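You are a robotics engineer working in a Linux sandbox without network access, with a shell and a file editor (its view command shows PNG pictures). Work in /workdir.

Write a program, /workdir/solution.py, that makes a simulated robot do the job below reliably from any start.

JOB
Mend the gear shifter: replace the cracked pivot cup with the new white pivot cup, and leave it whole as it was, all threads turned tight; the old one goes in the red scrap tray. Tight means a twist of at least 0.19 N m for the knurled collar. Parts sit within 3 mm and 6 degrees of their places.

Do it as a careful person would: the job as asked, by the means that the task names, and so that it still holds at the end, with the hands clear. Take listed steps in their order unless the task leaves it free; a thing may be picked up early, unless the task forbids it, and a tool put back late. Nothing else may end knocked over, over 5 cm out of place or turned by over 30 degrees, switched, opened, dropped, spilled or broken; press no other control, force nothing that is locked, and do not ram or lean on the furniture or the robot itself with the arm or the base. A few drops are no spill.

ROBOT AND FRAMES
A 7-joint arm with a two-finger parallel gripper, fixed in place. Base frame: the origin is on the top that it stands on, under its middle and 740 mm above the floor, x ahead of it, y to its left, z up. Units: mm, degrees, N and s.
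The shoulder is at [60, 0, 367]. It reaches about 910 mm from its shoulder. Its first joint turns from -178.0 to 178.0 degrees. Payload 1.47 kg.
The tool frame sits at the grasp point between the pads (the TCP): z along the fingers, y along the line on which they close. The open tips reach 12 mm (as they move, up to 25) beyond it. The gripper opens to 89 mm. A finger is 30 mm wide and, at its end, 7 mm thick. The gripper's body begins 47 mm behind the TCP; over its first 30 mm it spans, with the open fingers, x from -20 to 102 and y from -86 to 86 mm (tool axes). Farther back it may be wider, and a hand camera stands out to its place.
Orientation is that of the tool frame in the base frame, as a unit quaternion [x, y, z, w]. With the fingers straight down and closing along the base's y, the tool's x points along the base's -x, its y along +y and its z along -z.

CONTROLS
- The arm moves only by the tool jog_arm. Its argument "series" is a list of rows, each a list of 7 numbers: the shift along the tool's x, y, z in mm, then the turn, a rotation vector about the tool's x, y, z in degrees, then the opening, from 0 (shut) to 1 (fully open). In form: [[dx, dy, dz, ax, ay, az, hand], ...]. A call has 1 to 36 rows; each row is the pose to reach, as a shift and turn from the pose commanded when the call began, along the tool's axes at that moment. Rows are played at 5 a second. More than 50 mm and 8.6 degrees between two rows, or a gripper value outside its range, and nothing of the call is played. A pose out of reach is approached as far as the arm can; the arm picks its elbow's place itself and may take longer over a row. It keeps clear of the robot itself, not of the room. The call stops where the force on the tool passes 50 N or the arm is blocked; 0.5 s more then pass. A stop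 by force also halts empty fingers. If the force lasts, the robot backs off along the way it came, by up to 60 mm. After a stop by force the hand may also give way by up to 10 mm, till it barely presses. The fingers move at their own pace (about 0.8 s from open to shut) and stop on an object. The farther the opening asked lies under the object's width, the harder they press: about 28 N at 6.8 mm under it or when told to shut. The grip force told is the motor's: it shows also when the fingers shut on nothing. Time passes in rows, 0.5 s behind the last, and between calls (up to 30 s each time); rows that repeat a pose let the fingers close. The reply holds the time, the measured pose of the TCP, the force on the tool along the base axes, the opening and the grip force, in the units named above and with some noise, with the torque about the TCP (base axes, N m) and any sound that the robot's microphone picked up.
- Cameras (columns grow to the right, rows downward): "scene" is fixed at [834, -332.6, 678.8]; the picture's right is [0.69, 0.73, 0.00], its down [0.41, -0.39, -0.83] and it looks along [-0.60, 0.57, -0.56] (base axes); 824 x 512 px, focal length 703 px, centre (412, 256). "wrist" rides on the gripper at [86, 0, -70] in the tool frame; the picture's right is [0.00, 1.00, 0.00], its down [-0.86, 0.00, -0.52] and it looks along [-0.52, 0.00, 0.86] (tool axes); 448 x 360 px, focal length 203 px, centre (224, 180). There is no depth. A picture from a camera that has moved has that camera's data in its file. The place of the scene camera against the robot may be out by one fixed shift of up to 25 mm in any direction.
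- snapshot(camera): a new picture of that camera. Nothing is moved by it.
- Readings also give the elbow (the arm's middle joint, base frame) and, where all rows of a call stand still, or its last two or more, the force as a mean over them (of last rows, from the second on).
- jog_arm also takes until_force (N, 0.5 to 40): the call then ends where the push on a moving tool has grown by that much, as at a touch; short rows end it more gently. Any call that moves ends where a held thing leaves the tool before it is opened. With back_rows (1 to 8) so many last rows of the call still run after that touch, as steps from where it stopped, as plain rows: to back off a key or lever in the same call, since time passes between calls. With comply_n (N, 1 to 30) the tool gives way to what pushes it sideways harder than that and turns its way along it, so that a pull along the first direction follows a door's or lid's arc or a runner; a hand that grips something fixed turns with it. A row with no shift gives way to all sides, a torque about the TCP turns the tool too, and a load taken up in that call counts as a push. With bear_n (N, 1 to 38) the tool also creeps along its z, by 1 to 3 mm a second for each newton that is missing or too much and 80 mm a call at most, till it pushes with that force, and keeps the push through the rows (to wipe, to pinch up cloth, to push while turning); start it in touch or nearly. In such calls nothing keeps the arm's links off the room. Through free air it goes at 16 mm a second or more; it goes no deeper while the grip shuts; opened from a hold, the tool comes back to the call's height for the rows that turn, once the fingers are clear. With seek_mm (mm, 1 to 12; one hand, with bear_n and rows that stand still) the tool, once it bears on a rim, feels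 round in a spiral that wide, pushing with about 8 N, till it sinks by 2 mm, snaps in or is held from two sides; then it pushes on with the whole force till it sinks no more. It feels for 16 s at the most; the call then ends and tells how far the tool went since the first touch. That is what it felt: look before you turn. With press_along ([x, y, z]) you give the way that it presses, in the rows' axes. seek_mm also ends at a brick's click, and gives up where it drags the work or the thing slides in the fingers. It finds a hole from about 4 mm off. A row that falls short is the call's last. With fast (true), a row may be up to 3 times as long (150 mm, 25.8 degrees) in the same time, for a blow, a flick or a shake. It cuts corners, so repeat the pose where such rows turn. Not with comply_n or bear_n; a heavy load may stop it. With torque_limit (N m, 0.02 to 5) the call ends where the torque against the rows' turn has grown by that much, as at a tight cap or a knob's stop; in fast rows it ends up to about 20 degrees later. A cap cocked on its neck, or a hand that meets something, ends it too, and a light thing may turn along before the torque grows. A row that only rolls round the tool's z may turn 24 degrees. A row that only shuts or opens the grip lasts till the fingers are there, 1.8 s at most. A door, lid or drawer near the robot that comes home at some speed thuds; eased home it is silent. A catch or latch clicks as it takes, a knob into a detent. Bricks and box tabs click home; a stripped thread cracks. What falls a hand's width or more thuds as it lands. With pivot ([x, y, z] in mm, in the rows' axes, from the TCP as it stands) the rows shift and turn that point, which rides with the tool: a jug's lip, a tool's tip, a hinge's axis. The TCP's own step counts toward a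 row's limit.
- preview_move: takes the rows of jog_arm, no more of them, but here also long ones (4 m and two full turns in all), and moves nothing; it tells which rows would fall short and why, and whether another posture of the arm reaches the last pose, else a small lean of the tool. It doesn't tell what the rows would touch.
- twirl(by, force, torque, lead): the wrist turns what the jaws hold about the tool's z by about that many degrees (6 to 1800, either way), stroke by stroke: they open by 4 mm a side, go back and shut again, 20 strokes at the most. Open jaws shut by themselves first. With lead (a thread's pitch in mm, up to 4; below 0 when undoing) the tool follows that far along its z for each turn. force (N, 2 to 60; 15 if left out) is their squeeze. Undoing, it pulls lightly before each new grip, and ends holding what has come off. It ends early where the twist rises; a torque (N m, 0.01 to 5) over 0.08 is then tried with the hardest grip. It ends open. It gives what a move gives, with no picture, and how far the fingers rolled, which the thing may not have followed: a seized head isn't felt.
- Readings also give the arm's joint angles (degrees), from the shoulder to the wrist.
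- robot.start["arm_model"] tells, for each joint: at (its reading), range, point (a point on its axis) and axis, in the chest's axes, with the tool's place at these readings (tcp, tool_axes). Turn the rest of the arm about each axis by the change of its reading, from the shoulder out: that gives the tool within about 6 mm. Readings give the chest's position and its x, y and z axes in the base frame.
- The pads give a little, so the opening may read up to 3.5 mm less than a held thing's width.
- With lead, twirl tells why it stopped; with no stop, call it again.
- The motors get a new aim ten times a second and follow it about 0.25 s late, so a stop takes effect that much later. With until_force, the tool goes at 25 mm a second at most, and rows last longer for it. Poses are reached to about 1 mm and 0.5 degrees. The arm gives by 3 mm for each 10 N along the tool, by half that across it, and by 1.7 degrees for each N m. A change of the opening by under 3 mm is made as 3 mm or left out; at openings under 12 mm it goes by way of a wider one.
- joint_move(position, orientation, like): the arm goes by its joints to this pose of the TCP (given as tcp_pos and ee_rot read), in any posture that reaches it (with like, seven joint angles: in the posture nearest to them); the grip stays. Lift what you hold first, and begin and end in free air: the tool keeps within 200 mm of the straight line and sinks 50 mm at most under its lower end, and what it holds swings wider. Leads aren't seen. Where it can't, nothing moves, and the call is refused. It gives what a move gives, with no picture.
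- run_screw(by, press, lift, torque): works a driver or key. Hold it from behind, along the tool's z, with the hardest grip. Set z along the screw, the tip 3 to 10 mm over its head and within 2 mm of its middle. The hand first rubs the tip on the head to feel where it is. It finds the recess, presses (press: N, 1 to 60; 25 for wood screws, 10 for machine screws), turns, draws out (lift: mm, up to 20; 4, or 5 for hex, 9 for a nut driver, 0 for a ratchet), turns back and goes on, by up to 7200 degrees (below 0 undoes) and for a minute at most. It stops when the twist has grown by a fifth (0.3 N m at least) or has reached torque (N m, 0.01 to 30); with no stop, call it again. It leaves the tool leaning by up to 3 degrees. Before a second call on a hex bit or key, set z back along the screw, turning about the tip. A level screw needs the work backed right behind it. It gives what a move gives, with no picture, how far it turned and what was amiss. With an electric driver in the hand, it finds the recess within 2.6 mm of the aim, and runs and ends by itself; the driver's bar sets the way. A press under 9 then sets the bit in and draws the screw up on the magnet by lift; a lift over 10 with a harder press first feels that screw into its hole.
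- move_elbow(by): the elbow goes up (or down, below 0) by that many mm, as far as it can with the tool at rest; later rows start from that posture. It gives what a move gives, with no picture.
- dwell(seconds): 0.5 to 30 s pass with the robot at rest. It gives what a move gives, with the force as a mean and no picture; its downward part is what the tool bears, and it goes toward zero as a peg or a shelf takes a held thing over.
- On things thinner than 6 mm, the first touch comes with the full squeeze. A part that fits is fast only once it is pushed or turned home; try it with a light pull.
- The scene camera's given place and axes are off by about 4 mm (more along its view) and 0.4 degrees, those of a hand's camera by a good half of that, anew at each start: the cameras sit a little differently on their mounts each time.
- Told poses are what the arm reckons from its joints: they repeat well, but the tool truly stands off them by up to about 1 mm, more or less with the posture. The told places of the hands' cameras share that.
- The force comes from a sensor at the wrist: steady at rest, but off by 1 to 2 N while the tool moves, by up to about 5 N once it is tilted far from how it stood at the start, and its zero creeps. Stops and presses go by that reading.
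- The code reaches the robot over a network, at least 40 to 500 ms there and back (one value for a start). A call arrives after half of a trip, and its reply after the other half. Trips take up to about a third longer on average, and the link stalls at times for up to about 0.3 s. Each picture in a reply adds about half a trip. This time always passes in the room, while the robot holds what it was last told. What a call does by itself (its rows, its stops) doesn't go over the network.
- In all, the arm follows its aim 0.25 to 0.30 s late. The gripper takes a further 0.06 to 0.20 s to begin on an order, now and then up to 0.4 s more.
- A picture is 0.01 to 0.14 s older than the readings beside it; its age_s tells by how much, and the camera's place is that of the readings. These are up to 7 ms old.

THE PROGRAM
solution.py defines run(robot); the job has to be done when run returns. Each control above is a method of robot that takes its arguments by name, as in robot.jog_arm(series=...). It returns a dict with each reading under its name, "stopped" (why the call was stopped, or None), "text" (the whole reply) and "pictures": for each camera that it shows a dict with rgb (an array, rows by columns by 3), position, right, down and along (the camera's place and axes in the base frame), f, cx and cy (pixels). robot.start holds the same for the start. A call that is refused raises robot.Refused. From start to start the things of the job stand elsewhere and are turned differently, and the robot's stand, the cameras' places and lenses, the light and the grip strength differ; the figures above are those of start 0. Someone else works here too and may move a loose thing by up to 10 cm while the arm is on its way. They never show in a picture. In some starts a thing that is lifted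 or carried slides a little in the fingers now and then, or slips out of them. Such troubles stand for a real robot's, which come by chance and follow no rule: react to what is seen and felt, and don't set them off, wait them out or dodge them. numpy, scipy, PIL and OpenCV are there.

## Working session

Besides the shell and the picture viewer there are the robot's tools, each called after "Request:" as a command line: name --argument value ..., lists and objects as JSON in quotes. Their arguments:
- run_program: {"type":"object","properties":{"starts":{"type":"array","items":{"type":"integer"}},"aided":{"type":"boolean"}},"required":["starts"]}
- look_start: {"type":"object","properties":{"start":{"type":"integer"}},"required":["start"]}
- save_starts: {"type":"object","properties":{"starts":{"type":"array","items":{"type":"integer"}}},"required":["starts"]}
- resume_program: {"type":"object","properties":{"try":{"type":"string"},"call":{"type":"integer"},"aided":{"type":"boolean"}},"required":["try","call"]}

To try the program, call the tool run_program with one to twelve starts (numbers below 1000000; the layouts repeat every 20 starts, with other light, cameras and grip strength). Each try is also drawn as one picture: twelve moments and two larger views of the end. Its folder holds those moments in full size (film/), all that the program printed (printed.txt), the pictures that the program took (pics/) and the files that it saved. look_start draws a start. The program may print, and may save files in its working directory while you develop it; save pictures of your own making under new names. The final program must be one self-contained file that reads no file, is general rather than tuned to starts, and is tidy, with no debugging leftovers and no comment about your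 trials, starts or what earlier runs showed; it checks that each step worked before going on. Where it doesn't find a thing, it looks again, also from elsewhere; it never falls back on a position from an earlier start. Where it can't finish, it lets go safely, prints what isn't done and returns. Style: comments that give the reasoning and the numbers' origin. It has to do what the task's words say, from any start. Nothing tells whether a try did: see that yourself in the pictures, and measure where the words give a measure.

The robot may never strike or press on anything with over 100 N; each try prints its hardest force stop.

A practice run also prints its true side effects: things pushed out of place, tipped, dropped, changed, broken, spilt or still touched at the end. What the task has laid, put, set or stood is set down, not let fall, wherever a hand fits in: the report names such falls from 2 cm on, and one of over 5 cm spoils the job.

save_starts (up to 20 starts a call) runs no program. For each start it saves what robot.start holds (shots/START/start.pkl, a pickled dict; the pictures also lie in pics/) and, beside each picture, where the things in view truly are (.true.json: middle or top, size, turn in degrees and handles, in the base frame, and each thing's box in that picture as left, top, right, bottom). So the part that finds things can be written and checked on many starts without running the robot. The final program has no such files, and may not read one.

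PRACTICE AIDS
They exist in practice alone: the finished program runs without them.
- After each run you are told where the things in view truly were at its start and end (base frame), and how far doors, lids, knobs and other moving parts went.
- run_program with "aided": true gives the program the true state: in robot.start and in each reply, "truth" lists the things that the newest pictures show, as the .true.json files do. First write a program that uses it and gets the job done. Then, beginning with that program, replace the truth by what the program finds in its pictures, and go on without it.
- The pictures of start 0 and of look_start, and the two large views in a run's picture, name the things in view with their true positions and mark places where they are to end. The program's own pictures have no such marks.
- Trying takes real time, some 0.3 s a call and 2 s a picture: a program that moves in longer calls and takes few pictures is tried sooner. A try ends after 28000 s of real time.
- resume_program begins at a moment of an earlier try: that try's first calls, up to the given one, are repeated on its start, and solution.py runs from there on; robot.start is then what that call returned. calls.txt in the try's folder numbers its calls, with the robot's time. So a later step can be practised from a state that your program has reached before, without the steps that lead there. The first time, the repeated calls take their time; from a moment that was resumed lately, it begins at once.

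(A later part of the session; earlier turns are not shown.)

```bash
cd /workdir; cat > dev/u.py <<'E'
import pickle,json,numpy as np,cv2,glob
from PIL import Image
from scipy.spatial.transform import Rotation as Rot
def start(s): return pickle.load(open(f'/workdir/shots/{s}/start.pkl','rb'))
def truth(s):
    T={}
    for c in ('scene','wrist'):
        for t in json.load(open(f'/workdir/shots/{s}/pics/000_{c}.true.json'))['things']: T[t['name']]=t
    return T
def pic(f):
    d=json.load(open(f[:-4]+'.json')); d={k:np.array(v) if isinstance(v,list) else v for k,v in d.items()}; d['rgb']=np.array(Image.open(f).convert('RGB')); return d
def proj(p,X):
    d=np.array(X,float)-p['position']; z=d@p['along']
    return np.stack([p['cx']+p['f']*(d@p['right'])/z,p['cy']+p['f']*(d@p['down'])/z],-1)
def ray(p,u,v): return p['along']+p['right']*(u-p['cx'])/p['f']+p['down']*(v-p['cy'])/p['f']
def hit(p,u,v,z):
    r=ray(p,u,v); return p['position']+r*(z-p['position'][2])/r[2]
def Rz(a): return Rot.from_euler('z',a,degrees=True).as_matrix()
class Canvas:
    def __init__(s,p,k=2): s.p=p; s.k=k; s.im=cv2.resize(p['rgb'],None,fx=k,fy=k,interpolation=cv2.INTER_CUBIC)
    def line(s,X,c=(0,255,0),closed=False):
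        X=np.array(X,float)
        if ((X-s.p['position'])@s.p['along']).min()<5: return
        cv2.polylines(s.im,[((proj(s.p,X)*s.k-.5)*16).astype(np.int32)],closed,c,1,cv2.LINE_AA,4)
    def box(s,lo,hi,R=np.eye(3),t=np.zeros(3),c=(0,255,0)):
        q=[(lo[0],lo[1]),(hi[0],lo[1]),(hi[0],hi[1]),(lo[0],hi[1])]
        for z in (lo[2],hi[2]): s.line(np.array([(*a,z) for a in q])@R.T+t,c,True)
        for a in q: s.line(np.array([(*a,lo[2]),(*a,hi[2])])@R.T+t,c)
    def circ(s,r,z,R=np.eye(3),t=np.zeros(3),c=(0,255,0)):
        a=np.linspace(0,2*np.pi,60); s.line(np.c_[r*np.cos(a),r*np.sin(a),z+0*a]@R.T+t,c)
    def ball(s,X,r,c=(255,255,0)):
        u=proj(s.p,X)*s.k; z=(X-s.p['position'])@s.p['along']
        if z>20: cv2.circle(s.im,tuple(int(v) for v in u),int(r*s.p['f']/z*s.k),c,1,cv2.LINE_AA)
def tile(ims,n,f='/workdir/dev/a.png'):
    h=max(i.shape[0] for i in ims); w=max(i.shape[1] for i in ims)
    W=np.zeros((h*((len(ims)+n-1)//n),w*min(n,len(ims)),3),np.uint8)
    for k,i in enumerate(ims):
        if i.ndim==2: i=np.dstack([i]*3)
        W[k//n*h:k//n*h+i.shape[0],k%n*w:k%n*w+i.shape[1]]=i
    Image.fromarray(W).save(f)
E
cat > dev/o1.py <<'E'
from u import *
ims=[]
for s in (3,13,4,11):
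    d=start(s); T=truth(s); c=Canvas(d['pictures']['scene'],1.2)
    R=Rot.from_quat(d['ee_rot']).as_matrix(); t=np.array(d['tcp_pos'])
    c.box((-15,-86,-77),(15,86,-25),R,t); c.box((-38,-60,-150),(38,60,-47),R,t); c.box((-62,-20,-135),(-30,20,-75),R,t); c.box((68,-20,-100),(108,20,-58),R,t)
    m=d['arm_model']; P=np.array(m['point'])+d['chest position']
    for p in P: c.ball(p,55)
    c.line(P,(255,0,255))
    c.box((-125,-180,70),(135,180,100),c=(0,255,255))
    L=T['leaflet']; c.box((-210,-96.5,0),(210,96.5,265),Rz(L['yaw']),np.r_[L['centre'][:2],0])
    c.line(np.array([(-210,-96.5,0),(210,-96.5,0),(210,38,265),(-210,38,265)])@Rz(L['yaw']).T+np.r_[L['centre'][:2],0],(255,0,0),True)
    L=T['shift lever']; c.box((-600,-200,0),(600,500,0),Rz(L['yaw']),np.r_[L['centre'][:2],0],(255,128,0))
    ims.append(c.im)
tile(ims,2)
E
cd dev; python3 o1.py
```

```text
(no output)
```

View /workdir/dev/a.png

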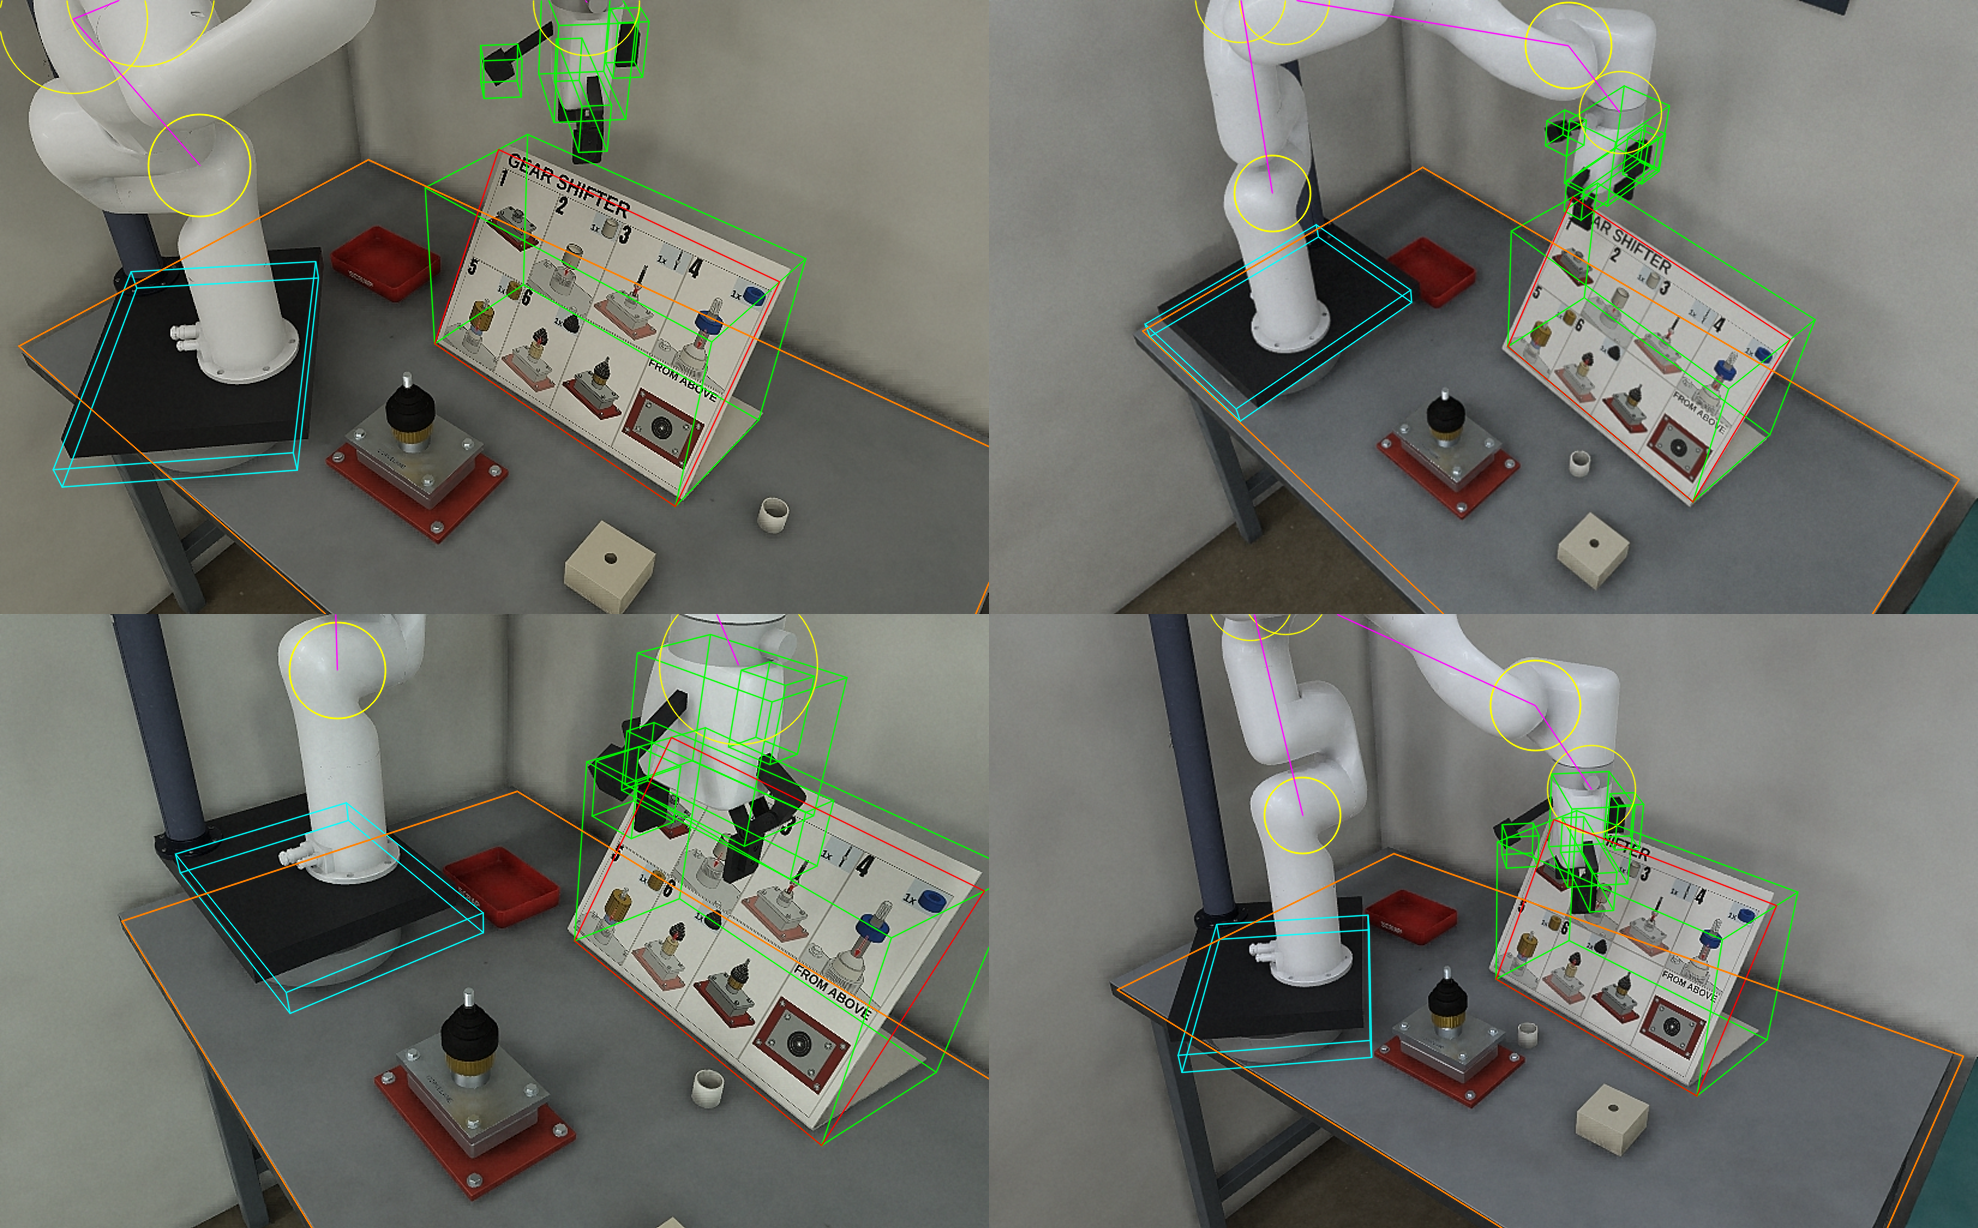

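```bash
cd /workdir/dev; cat > o2.py <<'E'
from u import *
for run in ('004','005','006'):
    for f in sorted(glob.glob(f'../runs/{run}*/snap*.pkl')):
        r=pickle.load(open(f,'rb')); print(run,f[-7:-4],r['tcp_pos'],r['joint angles'],r['elbow'])
print({k:v for k,v in r['pictures']['wrist'].items() if k!='rgb'})
R=Rot.from_quat(r['ee_rot']).as_matrix(); p=r['pictures']['wrist']
print(R.T@(p['position']-r['tcp_pos']),R.T@p['right'],R.T@p['down'],R.T@p['along'])
ims=[]
for f,b in (('004_start0/pics/111',(140,120,300,350)),('005_start0/pics/154',(160,130,290,330)),('005_start0/pics/194',(160,130,290,230)),('005_start0/pics/198',(180,130,440,230))):
    im=pic(f'../runs/{f}_wrist.png')['rgb'][b[1]:b[3],b[0]:b[2]]; ims.append(cv2.resize(im,None,fx=3.5,fy=3.5,interpolation=cv2.INTER_CUBIC))
tile(ims,2)
E
python3 o2.py
```

```text
Traceback (most recent call last):
  File "/workdir/dev/o2.py", line 4, in <module>
    r=pickle.load(open(f,'rb')); print(run,f[-7:-4],r['tcp_pos'],r['joint angles'],r['elbow'])
                                                    ~^^^^^^^^^^^
KeyError: 'tcp_pos'
```

View /workdir/dev/a.png

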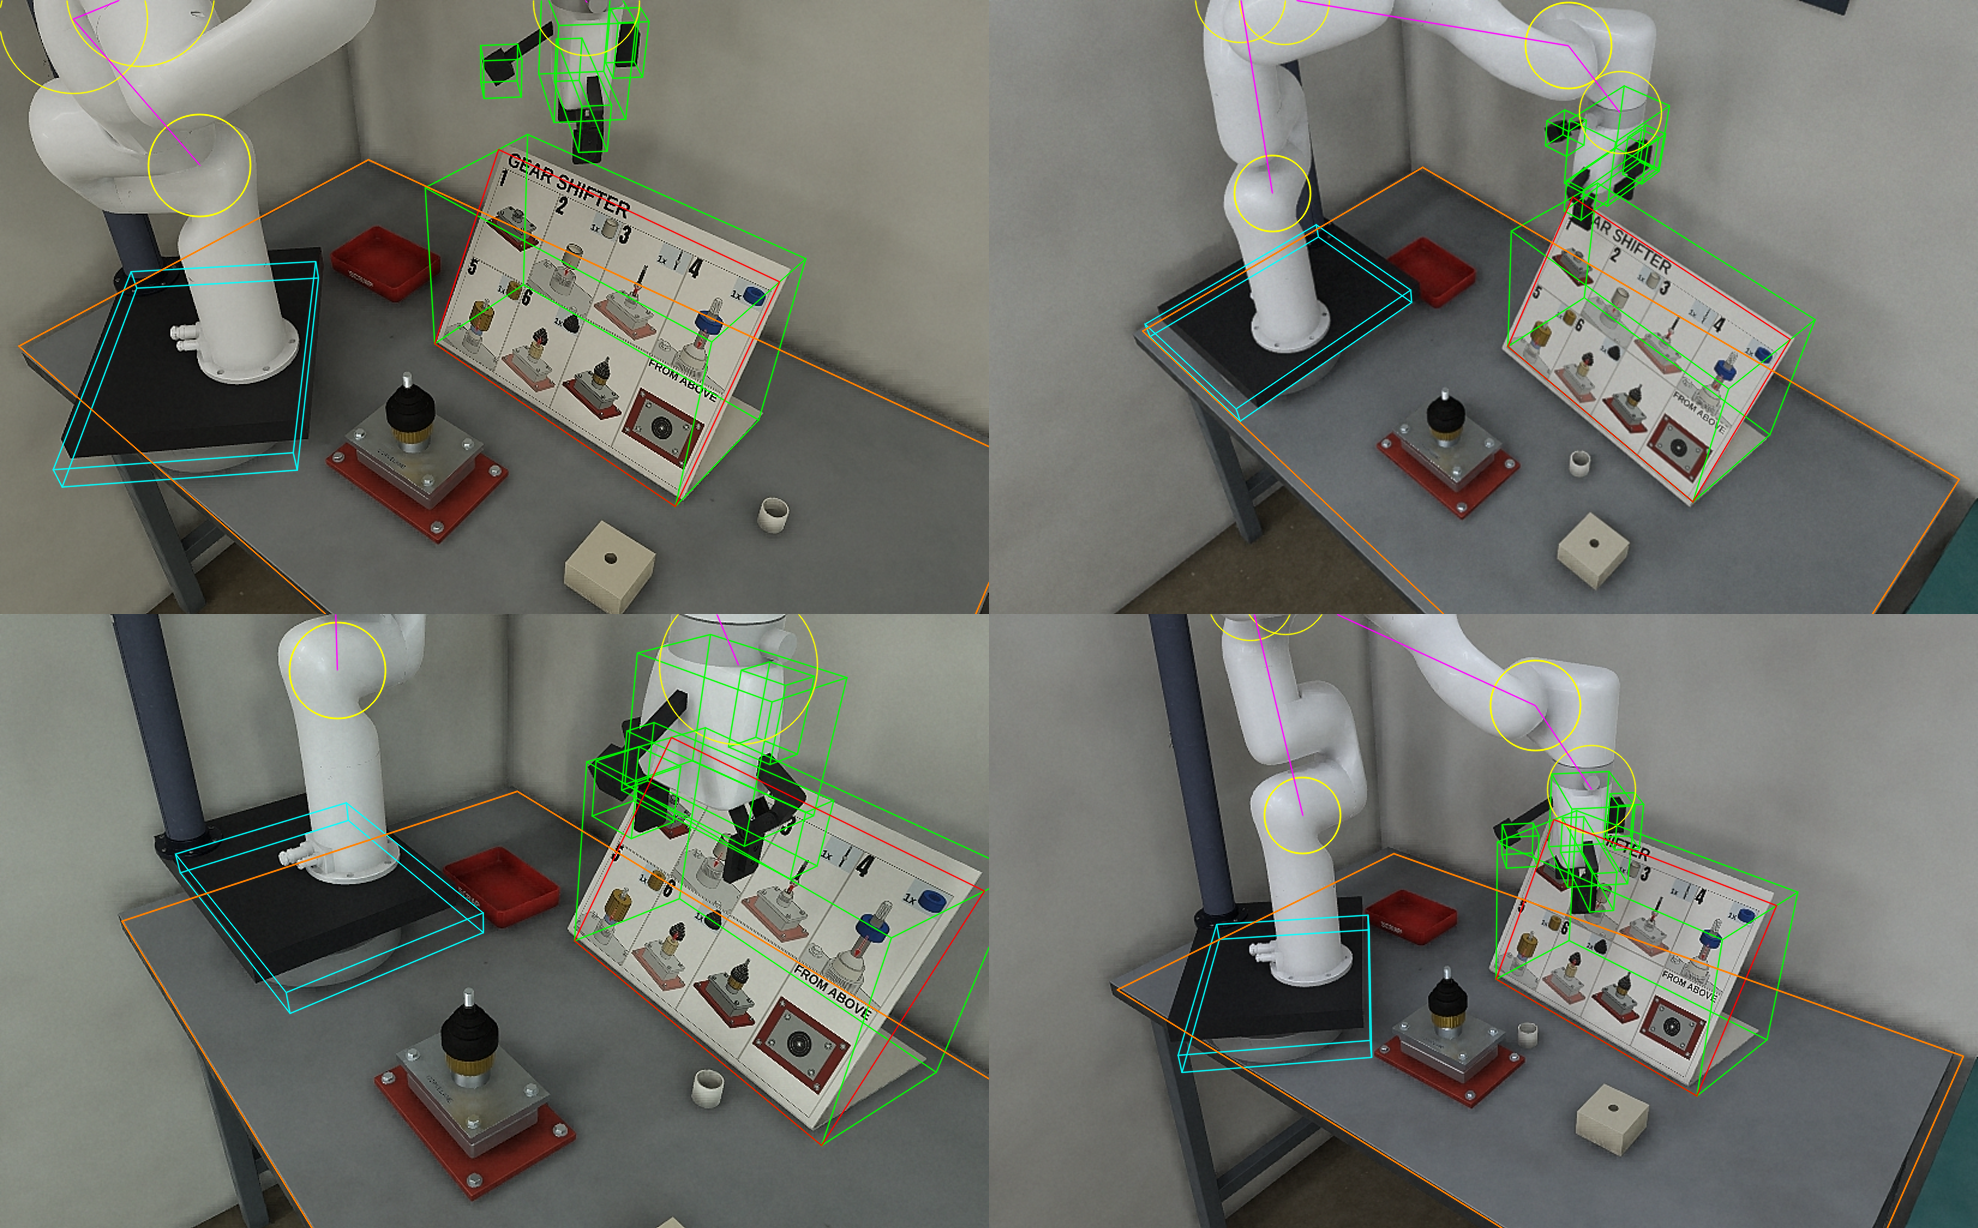

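```bash
cd /workdir/dev; rm a.png; cat > o2.py <<'E'
from u import *
r=pickle.load(open('../runs/006_start0/snap001.pkl','rb')); print(r.keys())
print({k:v for k,v in r['pictures']['wrist'].items() if k!='rgb'})
for s in range(8):
    r=start(s)
    R=Rot.from_quat(r['ee_rot']).as_matrix(); p=r['pictures']['wrist']
    print((R.T@(p['position']-r['tcp_pos'])).round(1),(R.T@p['right']).round(4),(R.T@p['along']).round(4))
ims=[]
for f,b in (('004_start0/pics/111',(140,120,300,350)),('005_start0/pics/154',(160,130,290,330)),('005_start0/pics/194',(160,130,290,230)),('005_start0/pics/198',(180,130,440,230))):
    im=pic(f'../runs/{f}_wrist.png')['rgb'][b[1]:b[3],b[0]:b[2]]; ims.append(cv2.resize(im,None,fx=2.6,fy=2.6,interpolation=cv2.INTER_CUBIC))
Image.fromarray(np.hstack([np.pad(i,((0,600-len(i)),(0,0),(0,0))) for i in ims])).save('a.png')
E
python3 o2.py
```

```text
dict_keys(['stopped', 'text', 'taken', 'truth', 'pictures'])
{'position': array([617.9, 184.2, 113.9]), 'right': array([-9.0e-04, -1.0e+00, -5.7e-03]), 'down': array([-0.8542, -0.0023,  0.52  ]), 'along': array([-0.52  ,  0.0054, -0.8541]), 'f': 202.7, 'cx': 224.0, 'cy': 180.0, 'age_s': 0.04}
[ 84.6   0.2 -70.7] [9.e-04 1.e+00 6.e-04] [-0.5177  0.      0.8556]
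[ 84.4   0.2 -70.7] [-1.e-03  1.e+00  6.e-04] [-0.5182 -0.0011  0.8553]
[ 86.8   1.  -70.9] [8.e-04 1.e+00 4.e-04] [-5.182e-01  1.000e-04  8.553e-01]
[ 85.9  -1.5 -70.2] [ 5.0e-04  1.0e+00 -1.9e-03] [-0.5181  0.0019  0.8553]
[ 83.7   0.2 -70.9] [-2.3e-03  1.0e+00  1.0e-04] [-0.5179 -0.0013  0.8554]
[ 85.   -1.1 -70.7] [-0.0027  1.      0.0024] [-0.5163 -0.0034  0.8564]
[ 86.2  -1.1 -70.7] [ 0.e+00  1.e+00 -9.e-04] [-5.169e-01  7.000e-04  8.561e-01]
[ 86.    1.1 -70.3] [-2.1e-03  1.0e+00 -1.0e-04] [-0.5183 -0.0011  0.8552]
```

View /workdir/dev/a.png

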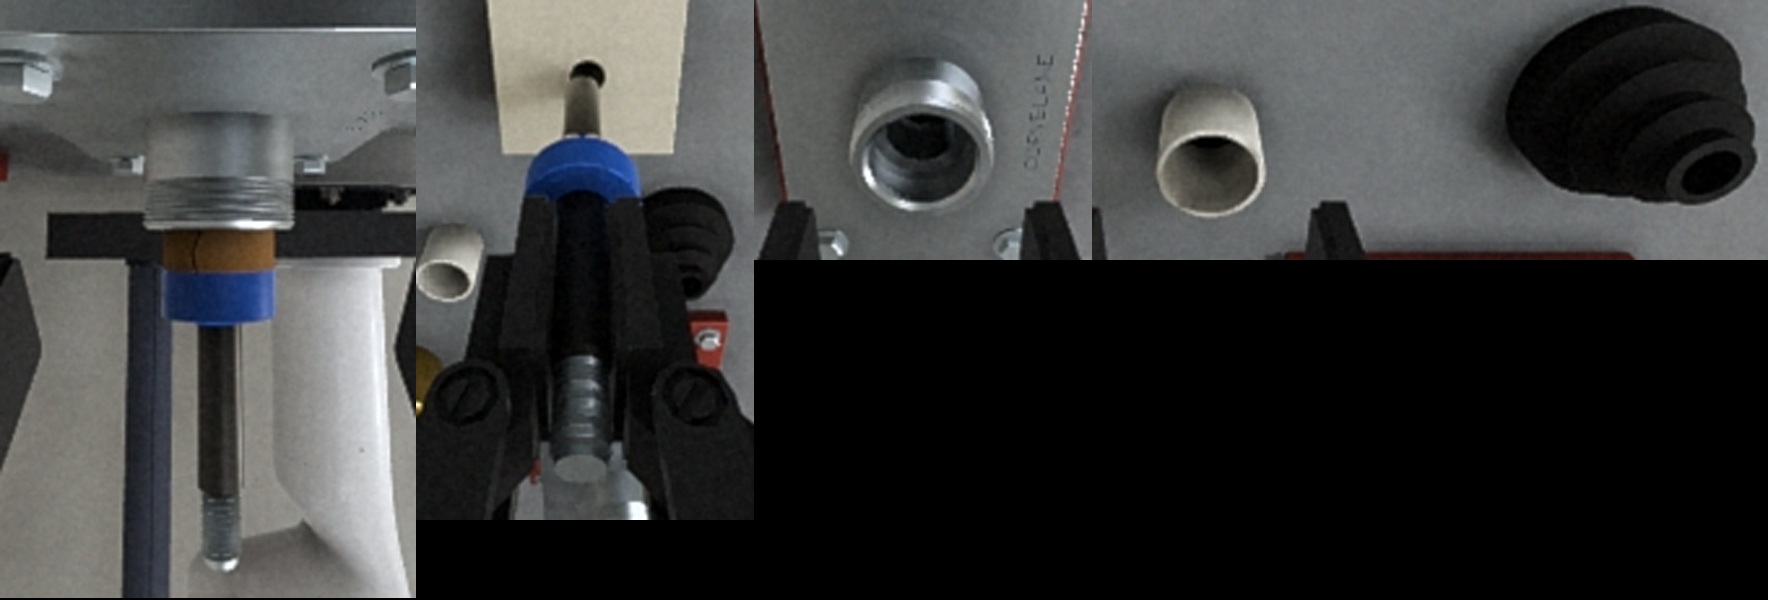

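```bash
cd /workdir/dev; cat > p1_geom.py <<'E'
"""Mend the gear shifter: swap the cracked pivot cup for the new white one.

Units are mm, degrees and N; places are in the robot's base frame unless a name says otherwise.
"""
import cv2
import numpy as np
from scipy import ndimage
from scipy.optimize import least_squares, minimize
from scipy.spatial.transform import Rotation

UP = np.array([0.0, 0.0, 1.0])
FINGERS_DOWN = np.diag([-1.0, 1.0, -1.0])


class Failed(Exception):
    """A step cannot be done."""


class Slipped(Failed):
    """The carried part has left the fingers."""


# ------------------------------------------------------------------------------------- geometry

def turn(vector):
    """Rotation matrix of a rotation vector in degrees."""
    return cv2.Rodrigues(np.radians(np.asarray(vector, float)))[0]


def turn_vector(matrix):
    return Rotation.from_matrix(matrix).as_rotvec(degrees=True)


def about_z(angle):
    return turn([0, 0, angle])


def turn_between(a, b):
    """The shortest rotation that takes the unit vector a to the unit vector b."""
    cross = np.cross(a, b)
    sine = np.linalg.norm(cross)
    if sine < 1e-9:
        return np.eye(3) if a @ b > 0 else turn([180, 0, 0])
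    return turn(cross / sine * np.degrees(np.arctan2(sine, a @ b)))


def unit(v):
    return v / np.maximum(np.linalg.norm(v, axis=-1, keepdims=True), 1e-9)


def angle_between(a, b):
    return float(np.degrees(np.arccos(np.clip(a @ b, -1, 1))))


def bearing(v):
    return float(np.degrees(np.arctan2(v[1], v[0])))


def heading(angle):
    return about_z(angle)[:, 0]


def wrap(angle):
    return (angle + 180) % 360 - 180


def at_height(point, z):
    return np.array([point[0], point[1], z], float)


def flat_distance(a, b):
    return float(np.hypot(a[0] - b[0], a[1] - b[1]))


def hand_axes(yaw, lean=0.0):
    """Fingers down, turned about the vertical, then leaning about the line on which they close."""
    return about_z(yaw) @ FINGERS_DOWN @ turn([0, lean, 0])


def yaw_and_lean(axes):
    """Inverse of hand_axes; the lean is a rotation vector in the upright tool's axes."""
    upright = turn_between(axes[:, 2], -UP) @ axes
    return bearing(-upright[:, 0]), turn_vector(upright.T @ axes)


# Obstacles are functions from points to their distance (below zero inside).

def box(centre, half, yaw=0.0):
    centre, half, axes = np.array(centre, float), np.array(half, float), about_z(yaw)

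    def distance(points):
        d = np.abs((points - centre) @ axes) - half
        return np.linalg.norm(np.maximum(d, 0), axis=-1) + np.minimum(d.max(axis=-1), 0)
    return distance


def cylinder(foot, axis, radius, length):
    centre = np.array(foot, float) + axis * length / 2

    def distance(points):
        along = (points - centre) @ axis
        across = np.linalg.norm(points - centre - along[..., None] * axis, axis=-1)
        d = np.stack([across - radius, np.abs(along) - length / 2], -1)
        return np.linalg.norm(np.maximum(d, 0), axis=-1) + np.minimum(d.max(axis=-1), 0)
    return distance


def distance_to(obstacles, points):
    return np.min([obstacle(points) for obstacle in obstacles], axis=0)


def box_skin(low, high, spacing=20):
    """Points spread over the faces of a box."""
    ticks = [np.linspace(a, b, int(np.ceil((b - a) / spacing)) + 1) for a, b in zip(low, high)]
    grid = np.stack(np.meshgrid(*ticks), -1).reshape(-1, 3)
    return grid[(np.isclose(grid, low) | np.isclose(grid, high)).any(axis=1)]


E
cat > p2_arm.py <<'E'
# ------------------------------------------------------------------------------------ the robot

FULL_OPENING = 89.0
SHOULDER = np.array([60.0, 0.0, 367.0])
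ROLL_LIMIT = 150          # the last joint ends at 175; the rest is for the elbow's own drift

# Deck, foot, column and camera mast of the robot's stand, as measured in the scene pictures.
STAND = [box([2, 38, 85], [130, 182, 17]), cylinder([0, 0, 0], UP, 105, 70),
         cylinder([60, 0, 100], UP, 65, 330), cylinder([-75, 165, 100], UP, 45, 800)]


def finger_reach(opening):
    """How far the tips stand beyond the TCP; felt by touching the table at these openings."""
    return float(np.interp(opening, [12, 30, 45, 57, 75, 89], [25.9, 25.7, 24.4, 22.8, 18.5, 13.1]))


def hand_boxes(opening):
    """Fingers, knuckles, body, side box, camera and its bracket as (low, high) in tool axes."""
    half, tip = opening / 2, finger_reach(opening)
    side = [((-15, half, tip - 18), (15, half + 8, tip)),
            ((-16, half, tip - 50), (16, half + 18, tip - 18)),
            ((-20, half, -90), (20, 62 + 0.27 * opening, -42))]
    mirrored = [((lo[0], -hi[1], lo[2]), (hi[0], -lo[1], hi[2])) for lo, hi in side]
    return side + mirrored + [((-20, -40, -77), (20, 40, -47)), ((-40, -62, -170), (40, 62, -77)),
                              ((-64, -22, -135), (-40, 22, -77)), ((68, -22, -100), (110, 22, -58)),
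                              ((40, -10, -130), (80, 10, -85))]


def hand_skin(opening):
    return np.vstack([box_skin(low, high) for low, high in hand_boxes(opening)])


class Kinematics:
    """The arm's joints, from the model that the robot reports."""

    def __init__(self, start):
        model, chest = start["arm_model"], np.array(start["chest position"])
        self.zero = np.array(model["at"])
        self.low, self.high = (np.array(model["range"]) + [4, -4]).T
        self.points = np.array(model["point"] + [model["tcp"]]) + chest
        self.axes = unit(np.array(model["axis"]))
        self.tool = Rotation.from_matrix(np.array(model["tool_axes"]).T).as_matrix()

    def forward(self, joints):
        """Points on the joints' axes (last: the TCP), those axes, and the tool's axes."""
        points, axes, tool = self.points.copy(), self.axes.copy(), self.tool
        for i, change in enumerate(joints - self.zero):
            r = turn(axes[i] * change)
            points[i + 1:] = (points[i + 1:] - points[i]) @ r.T + points[i]
            axes[i + 1:] = axes[i + 1:] @ r.T
            tool = r @ tool
        return points, axes, tool

    def solve(self, position, tool, seed=None):
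        """Joints for a pose, elbow up and wrist unswung if that reaches; None if nothing does."""
        azimuth = bearing(position - SHOULDER)
        roll = wrap(azimuth + 180 - yaw_and_lean(tool)[0])
        seeds = [[azimuth, 10, 0, 130, swing, 40, roll - swing] for swing in (0, 80, -80)]
        for joints in ([] if seed is None else [seed]) + seeds:
            joints = self._descend(np.clip(joints, self.low, self.high), position, tool)
            if joints is not None:
                return joints
        return None

    def _descend(self, joints, position, tool):
        lever = 200                                     # mm that weigh as much as one radian
        for _ in range(40):
            points, axes, now = self.forward(joints)
            error = np.r_[position - points[-1], lever * cv2.Rodrigues(tool @ now.T)[0].ravel()]
            if np.linalg.norm(error) < 0.5:
                return joints
            jacobian = np.hstack([np.cross(axes, points[-1] - points[:-1]), lever * axes]).T
            ease = np.array([1, 1, 0.1, 1, 1, 1, 1.0])  # a stiff third joint keeps the elbow up
            for _ in range(2):
                weighted = jacobian * ease
                step = np.degrees(weighted.T @ np.linalg.solve(weighted @ jacobian.T + 30 * np.eye(6), error))
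                ease[((joints >= self.high) & (step > 0)) | ((joints <= self.low) & (step < 0))] = 0
            joints = np.clip(joints + step * min(1, 20 / max(np.abs(step).max(), 1e-9)), self.low, self.high)
        return None

    def links(self, joints):
        """Centres and radii of balls that cover the arm from the elbow to the flange."""
        points, axes, _ = self.forward(joints)
        flange, knuckle = points[6], points[6] - 97 * axes[6]
        forearm = points[4] + axes[4] * ((points[3] - points[4]) @ axes[4])
        centres = [points[2], points[3], *np.linspace(forearm, points[4], 7)[1:],
                   knuckle, (knuckle + flange) / 2, flange]
        return np.array(centres), np.array([65, 75, 60, 60, 60, 60, 65, 62, 50, 48, 46])


class Arm:
    """The controls, with the commanded pose kept in step: rows of a jog start from that pose."""

    def __init__(self, robot):
        self.robot = robot
        self.kinematics = Kinematics(robot.start)
        self.held_width = None
        self._read(robot.start)
        self.aim, self.aim_axes = self.position, self.axes
        self.opening = self.width

    def _read(self, reply):
        self.reply = reply
        self.position = np.array(reply["tcp_pos"], float)
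        self.axes = Rotation.from_quat(reply["ee_rot"]).as_matrix()
        self.joints = np.array(reply["joint angles"], float)
        self.force = np.array(reply.get("mean force", reply["force"]), float)
        self.twist = reply["wrist_torque"][2]
        self.width = reply["grip_width"]

    def _check_hold(self):
        if self.held_width is not None and self.width < 0.5 * self.held_width:
            self.held_width = None
            raise Slipped("a part slipped out of the fingers")

    def _play(self, poses, **options):
        rows = [[*map(float, self.aim_axes.T @ (position - self.aim)),
                 *map(float, turn_vector(self.aim_axes.T @ axes)), self.opening / FULL_OPENING]
                for position, axes in poses]
        origin = self.aim
        self._read(self.robot.jog_arm(series=rows, **options))
        self.aim, self.aim_axes = poses[-1]
        stopped = self.reply["stopped"] or ""
        if "row's line" in stopped:
            way = unit(self.aim - origin)
            self.aim = origin + way * ((self.position - origin) @ way)
        if "bear_n" in options or "measured one" in stopped or np.linalg.norm(self.aim - self.position) > 4:
            self.aim, self.aim_axes = self.position, self.axes
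        if np.linalg.norm(turn_vector(self.aim_axes.T @ self.axes)) > 2:
            self.aim_axes = self.axes
        if stopped and self.held_width is not None:
            self._read(self.robot.dwell(seconds=0.5))
        self._check_hold()
        return stopped

    def follow(self, poses, **options):
        """Go through poses a row apart. Returns why the arm stopped early, or an empty string."""
        while poses:
            count = min(36, len(poses))
            for i in range(1, count):                   # a rotation vector holds under half a turn
                if np.linalg.norm(turn_vector(self.aim_axes.T @ poses[i][1])) > 150:
                    count = i
                    break
            stopped = self._play(poses[:count], **options)
            if stopped:
                return stopped
            poses = poses[count:]
        return ""

    def line(self, position, axes=None, step=30.0, **options):
        """Move straight, `step` mm a row."""
        shift = np.asarray(position, float) - self.aim
        rotation = np.zeros(3) if axes is None else turn_vector(self.aim_axes.T @ axes)
        count = int(np.ceil(max(np.linalg.norm(shift) / step, np.linalg.norm(rotation) / 8, 1)))
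        return self.follow([(self.aim + shift * k, self.aim_axes @ turn(rotation * k))
                            for k in np.arange(1, count + 1) / count], **options)

    def to_height(self, z, **options):
        return self.line(at_height(self.aim, z), **options)

    def set_posture(self, position, axes, joints):
        """Undo the elbow's drift; this also makes the commanded pose exactly known."""
        try:
            reply = self.robot.joint_move(position=list(map(float, position)), like=list(map(float, joints)),
                                          orientation=list(map(float, Rotation.from_matrix(axes).as_quat())))
        except self.robot.Refused:
            return
        self._read(reply)
        self.aim, self.aim_axes = (self.position, self.axes) if reply["stopped"] else (position, axes)
        self._check_hold()

    def set_opening(self, opening):
        self.held_width = None
        self.opening = float(np.clip(opening, 0, FULL_OPENING))
        self._play([(self.aim, self.aim_axes)] * 2)

    def grip(self, width):
        """Shut the fingers; true if they stopped on something of about that width."""
        self.set_opening(0)
        if abs(self.width - width) < 4:                 # the pads give by up to 3.5 mm
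            self.held_width = self.width
        return self.held_width is not None

    def rest(self):
        self._read(self.robot.dwell(seconds=0.5))
        self._check_hold()

    def roll(self):
        """The hand's yaw against the arm's plane, counted like the last joint."""
        plain = bearing(self.aim - SHOULDER) + 180 - yaw_and_lean(self.aim_axes)[0]
        return self.joints[6] + wrap(plain - self.joints[6])

    def arc(self, height, position, axes, bulge=0.0):
        """Poses a row apart on a level way round the shoulder; the wrist never passes its end."""
        a, b = self.aim - SHOULDER, position - SHOULDER
        (_, lean_a), (yaw_b, lean_b) = yaw_and_lean(self.aim_axes), yaw_and_lean(axes)
        first = np.r_[np.hypot(*a[:2]), bearing(a), self.roll(), lean_a]
        change = np.r_[np.hypot(*b[:2]), bearing(b), wrap(bearing(b) + 180 - yaw_b), lean_b] - first
        widest = first[0] + max(change[0], 0) + max(bulge, 0)
        length = np.hypot(abs(change[0]) + np.pi * abs(bulge), widest * np.radians(change[1]))
        rotation = abs(change[1] - change[2]) + np.linalg.norm(change[3:])
        count = int(np.ceil(max(length / 30, rotation / 8, 1)))
        poses = []
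        for k in np.arange(1, count + 1) / count:
            radius, azimuth, roll, *lean = first + k * change
            place = SHOULDER + (radius + bulge * np.sin(np.pi * k)) * heading(azimuth)
            poses.append((at_height(place, height), hand_axes(azimuth + 180 - roll) @ turn(lean)))
        return poses


E
cat > log.py <<'E'


# ---- development log
import pickle as _pk, time as _time
_STD=('time','tcp_pos','ee_rot','force','wrist_torque','grip_width','grip_force','joint angles','elbow','chest position','chest axes',"joints allow a turn about the tool's z of",'mean force')
class _Log:
    def __init__(s,robot): s._r=robot; s.start=robot.start; s.Refused=robot.Refused; s.n=0; s.last=robot.start; s.seen={}; s.snaps=[]; s.truth={}
    def __getattr__(s,name):
        f=getattr(s._r,name)
        def call(**kw):
            s.n+=1
            try: r=f(**kw)
            except s.Refused as e: print(f'#{s.n}',name,'REFUSED',e); raise
            if name=='snapshot':
                s.snaps.append(dict(n=s.n,cam=kw['camera'],pic=r['pictures'][kw['camera']],truth=r.get('truth'),last={k:v for k,v in s.last.items() if k not in('pictures','truth')}))
                print(f'#{s.n} snap {len(s.snaps)-1}',kw['camera'])
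                for t in r.get('truth') or []:
                    s.truth[t['name']]=t
                    v=(t.get('centre'),t.get('yaw'),t.get('tilt'),t.get('foot_top_z'))
                    if s.seen.get(t['name'])!=v and t['name']!='scrap': print('      T',t['name'],*v)
                    s.seen[t['name']]=v
            elif 'tcp_pos' in r:
                s.last=r; R=Rotation.from_quat(r['ee_rot']).as_matrix(); y,l=yaw_and_lean(R)
                print(f'#{s.n}',name[:5],{k:v for k,v in kw.items() if k not in('series','position','orientation','like')} or '','t',r['time'],r['tcp_pos'],'yaw %.1f lean %.1f %.1f'%(y,l[0],l[1]),'F',r.get('mean force',r['force']),'Tz',r['wrist_torque'][2],'w',r['grip_width'],r['grip_force'],'q',[round(q) for q in r['joint angles']],*[l[:150] for l in r['text'].split('\n') if l.split(':')[0] not in _STD])
            else: print(f'#{s.n}',name,r['text'][:300])
            return r
        return call
_run=run
def run(robot):
    L=_Log(robot); t=_time.process_time()
    try: _run(L)
    finally:
        _pk.dump(dict(start=dict(robot.start),snaps=L.snaps),open('snaps.pkl','wb')); print('cpu',round(_time.process_time()-t),'snaps',len(L.snaps)); print(' '*2000)
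E
cat > aided.py <<'E'
def run(robot):
    arm=Arm(robot); T=robot.truth
    for t in robot.start['truth']: T[t['name']]=t
    snap=lambda c='wrist': robot.snapshot(camera=c)
    C=lambda n: np.array(T[n]['centre'],float)
    S=at_height(C('shift lever'),0); yaw=T['shift lever']['yaw']; A=about_z(yaw)
    obs={'housing':box(S+[0,0,33],[75,50,33],yaw),'plate':box(S+[0,0,6],[95,65,6],yaw),'stack':cylinder(S,UP,29,166),
         'wall':lambda P: np.minimum(510-((P-S)@A)[...,1],610+((P-S)@A)[...,0])}
    below=[26]
    def clear(poses,opening,skip=(),load=0):
        skin=hand_skin(opening)
        if load: skin=np.vstack([skin,box_skin((-20,-20,0),(20,20,load))])
        O=[o for k,o in obs.items() if k not in skip]
        d=distance_to(O+STAND,np.vstack([skin@R.T+p for p,R in poses])).min()
        if d<0: return d
        q=None
        for p,R in poses[::-3]:
            q=arm.kinematics.solve(p,R,q)
            if q is None: return -99
            c,r=arm.kinematics.links(q); d=min(d,(distance_to(O,c)-r).min())
        return d
    def travel(p,R,load=0,skip=()):
        h=max(arm.aim[2],p[2])
        while h<480 and clear(arm.arc(h,p,R),arm.width,skip,load)<10: h+=25
        if h>arm.aim[2]+1: arm.to_height(h)
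        arm.follow(arm.arc(h,p,R))
        q=arm.kinematics.solve(at_height(p,h),R); print('ik',None if q is None else q.round())
        if q is not None: arm.set_posture(at_height(p,h),R,q)
        if h>p[2]+1: arm.line(p,R)
    def choose(p,opening,skip):
        az=bearing(p-SHOULDER); best=None
        for lean in (0,20,-20):
            for roll in range(-150,151,15):
                R=hand_axes(az+180-roll,lean)
                c=clear([(p+[0,0,dz],R) for dz in (240,180,130,90,60,30,0)],opening,skip)
                s=min(c,35)-abs(roll)/15-abs(lean)*1.2
                if best is None or s>best[0]: best=(s,c,roll,lean,R)
            if best[1]>12: break
        print('choose',p.round(),best[:4]); return best[4]
    snap('scene')
    arm.to_height(420); snap('scene')
    az=bearing(S-SHOULDER); P=at_height(SHOULDER+heading(az)*max(400,flat_distance(S,SHOULDER)),480)
    travel(P,hand_axes(az+180+150))
    snap('scene')
    for roll in (-150,-90,-30,30,90,150):
        arm.line(P,hand_axes(az+180-roll)); snap()
    L=T['leaflet']; LA=about_z(L['yaw']); Lc=at_height(L['centre'],0)
    def leaf(P):
        x,y,z=np.moveaxis((P-Lc)@LA,-1,0)
        d=np.max([(-(y+96.5)*265+z*124)/292.6,((y-96.5)*265+z*69)/273.8,z-265],axis=0); e=np.abs(x)-210
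        return np.where((d>0)&(e>0),np.hypot(d,e),np.maximum(d,e))
    obs['leaflet']=leaf
    for off in ([280,300,0],[-300,200,0]):
        Q=at_height(S+A@off,420); Q=at_height(SHOULDER+heading(bearing(Q-SHOULDER))*np.clip(flat_distance(Q,SHOULDER),300,650),420)
        travel(Q,choose(Q-[0,0,100],89,())); snap()
    H=at_height(C('lever holder'),0); obs['lever holder']=box(H+[0,0,20],[35,35,20],yaw)
    obs['white pivot cup']=cylinder(at_height(C('white pivot cup'),0),UP,15,29)
    R0=hand_axes(az+180)
    travel(at_height(S,215),hand_axes(az+180-135)); snap()
    for roll in (45,-45,-135): arm.line(at_height(S,215),hand_axes(az+180-roll)); snap()
    def spot():
        best=None
        for x in range(-240,241,30):
            for y in range(-120,200,30):
                p=S+A@[x,y,0]
                if not 300<flat_distance(p,SHOULDER)<650: continue
                d=distance_to(list(obs.values())+STAND,p+np.outer([10,50,100,150],UP)).min()
                s=min(d,90)-0.1*np.hypot(x,y)
                if best is None or s>best[0]: best=(s,p)
        return best[1]
    def park(name,z,r,h):
        p=spot(); R=choose(at_height(p,z),2*r+16,())
        travel(at_height(p,z+60),R,z); snap(); arm.to_height(z+14); arm.to_height(z-10,step=2,until_force=3); snap()
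        arm.set_opening(2*r+16); arm.to_height(h+70); snap(); obs[name]=cylinder(at_height(C(name),0),UP,r,h)
    def pick(name,z,w,top):
        obs.pop(name,None); arm.set_opening(w+26)
        for k in range(4):
            p=C(name); R=choose(at_height(p,z),w+26,()); off=-R[:,2]*20-[0,0,20]
            travel(at_height(p,top+75)+off,R); snap()
            if flat_distance(p,C(name))>2: continue
            arm.to_height(top+35); snap()
            if flat_distance(p,C(name))>2: continue
            arm.to_height(z+off[2],step=5,until_force=4); snap()
            if flat_distance(p,C(name))>2: arm.to_height(top+75); continue
            if arm.grip(w): snap(); return yaw_and_lean(R)[1][1]
        raise Failed(name)
    def stroke(a,b,dz,**kw):
        n=int(np.ceil(abs(b-a)/20)); p=arm.aim
        return arm.follow([(at_height(S,p[2]+dz*k),hand_axes(az+180-a-(b-a)*k)) for k in np.arange(1,n+1)/n],**kw)
    try:
        travel(at_height(S,215),R0); arm.to_height(165); snap(); arm.to_height(126,step=5,until_force=4); snap(); arm.grip(57); snap()
        arm.to_height(215,step=8); snap(); park('rubber dust boot',26,28.5,42)
        travel(at_height(S,215),R0); snap(); arm.to_height(165); snap(); arm.to_height(123,step=5,until_force=4); snap()
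        for k in range(8):
            stroke(arm.roll(),150,0); arm.grip(50); stroke(150,-150,1.25); arm.rest(); z=arm.aim[2]
            if not arm.to_height(z+8,step=1,until_force=5): break
            arm.to_height(z); arm.set_opening(62)
        snap(); arm.to_height(220,step=8); snap(); obs['stack']=cylinder(S,UP,20,166); park('knurled collar',47,25,36)
        arm.set_opening(38); travel(at_height(S,215),R0); snap(); arm.to_height(142,step=5,until_force=4); snap(); arm.grip(12); snap(); obs['stack']=cylinder(S,UP,20,95)
        arm.to_height(220,step=8); snap()
        R=choose(at_height(H,109),40,()); travel(at_height(H,185),R,105); snap(); arm.line(at_height(C('lever holder'),157)); snap(); arm.to_height(95,step=3,until_force=5); snap()
        if arm.position[2]>125: arm.follow([(arm.aim,arm.aim_axes)]*3,bear_n=8,seek_mm=6); snap(); arm.to_height(95,step=3,until_force=5)
        arm.set_opening(38); arm.to_height(190); snap(); obs['shift lever']=cylinder(H,UP,15,133)
        arm.set_opening(56); travel(at_height(S,160),R0); snap(); arm.to_height(111,step=5,until_force=4); snap(); arm.grip(30); snap(); arm.to_height(150,step=5); snap(); obs['stack']=cylinder(S,UP,20,85)
        Y=at_height(T['scrap']['top'],0); v=(SHOULDER-Y)@A
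        Y=Y+A@(np.sign(v)*[45,25,0])*(1 if flat_distance(Y,SHOULDER)>650 else -0.5 if flat_distance(Y,SHOULDER)<300 else 0)
        R=choose(at_height(Y,49),42,()); travel(at_height(Y,130),R,45); snap(); arm.to_height(65); arm.to_height(35,step=2,until_force=3); snap(); arm.set_opening(42); arm.to_height(140); snap()
        lean=pick('white pivot cup',44,30,29); arm.to_height(100); snap()
        R=hand_axes(az+180,lean); off=-R[:,2]*20-[0,0,20]
        travel(at_height(S,165)+off,R,45); snap(); arm.to_height(140); snap(); arm.to_height(100,step=2,until_force=5); snap()
        if arm.position[2]>118: arm.follow([(arm.aim,arm.aim_axes)]*3,bear_n=8,seek_mm=6); snap(); arm.to_height(100,step=2,until_force=5)
        arm.set_opening(50); arm.to_height(160); snap(); obs['stack']=cylinder(S,UP,20,95)
        pick('shift lever',109,12,133); arm.to_height(170,step=8); snap()
        travel(at_height(S,220),R0,105); snap(); arm.to_height(130,step=3,until_force=5); snap()
        if arm.position[2]>152: arm.follow([(arm.aim,arm.aim_axes)]*3,bear_n=8,seek_mm=6); snap(); arm.to_height(130,step=2,until_force=5)
        arm.set_opening(38); arm.to_height(215); snap(); obs['stack']=cylinder(S,UP,20,166)
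        pick('knurled collar',47,50,36); arm.to_height(100); snap()
        travel(at_height(S,235),R0,47); snap(); stroke(0,-150,0); snap(); arm.to_height(122,step=4,until_force=5); snap()
        for k in range(8):
            arm.to_height(arm.aim[2]-(1 if k==0 else 0))
            s=stroke(-150,150,-1.25,torque_limit=0.3); arm.rest(); 
            if s: break
            arm.set_opening(62); stroke(arm.roll(),-150,0); arm.grip(50)
        snap(); arm.set_opening(70); arm.to_height(165); snap(); arm.to_height(215)
        pick('rubber dust boot',26,57,42); arm.to_height(100); snap()
        travel(at_height(S,215),R0,26); snap(); arm.to_height(122,step=3,until_force=6); snap(); arm.set_opening(80); arm.to_height(165); snap(); arm.to_height(300); snap()
        print('DONE')
    except Slipped as e:
        print('SLIPPED'); snap(); snap('scene'); arm.set_opening(89); arm.to_height(max(300,arm.aim[2])); snap(); snap('scene')
E
cat p1_geom.py p2_arm.py aided.py log.py > ../solution.py; cd ..; python3 - <<'E'
import sys; sys.path.insert(0,'dev')
from u import start
import solution as S, numpy as np, time
K=S.Kinematics(start(0))
for p in ([380,90,122],[78,205,109],[78,205,185],[267,133,44],[740,-135,49],[260,-60,49],[262,-134,110]):
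    p=np.array(p,float); t=time.time(); q=K.solve(p,S.hand_axes(S.bearing(p-S.SHOULDER)+180)); print(p,None if q is None else q.round(),round(time.time()-t,3))
print(len(S.hand_skin(50)))
E
```

```text
[380.  90. 122.] [ 16.   1.   0. 157.  -0.  22.  -0.] 0.003
[ 78. 205. 109.] [ 41. -29.  67. 177.  62.  30. -39.] 0.006
[ 78. 205. 185.] [ 59. -51.  36. 177.  35.  54. -24.] 0.007
[267. 133.  44.] [ 33.  14.   0. 171.  -0.  -5.  -0.] 0.002
[ 740. -135.   49.] [-11.  68.  -0.  57.  -0.  55.   0.] 0.002
[260. -60.  49.] [-25.  11.  15. 177.  21.  -8. -15.] 0.006
[ 262. -134.  110.] [-34. -11.   0. 175.   0.  16.   0.] 0.002
482
```

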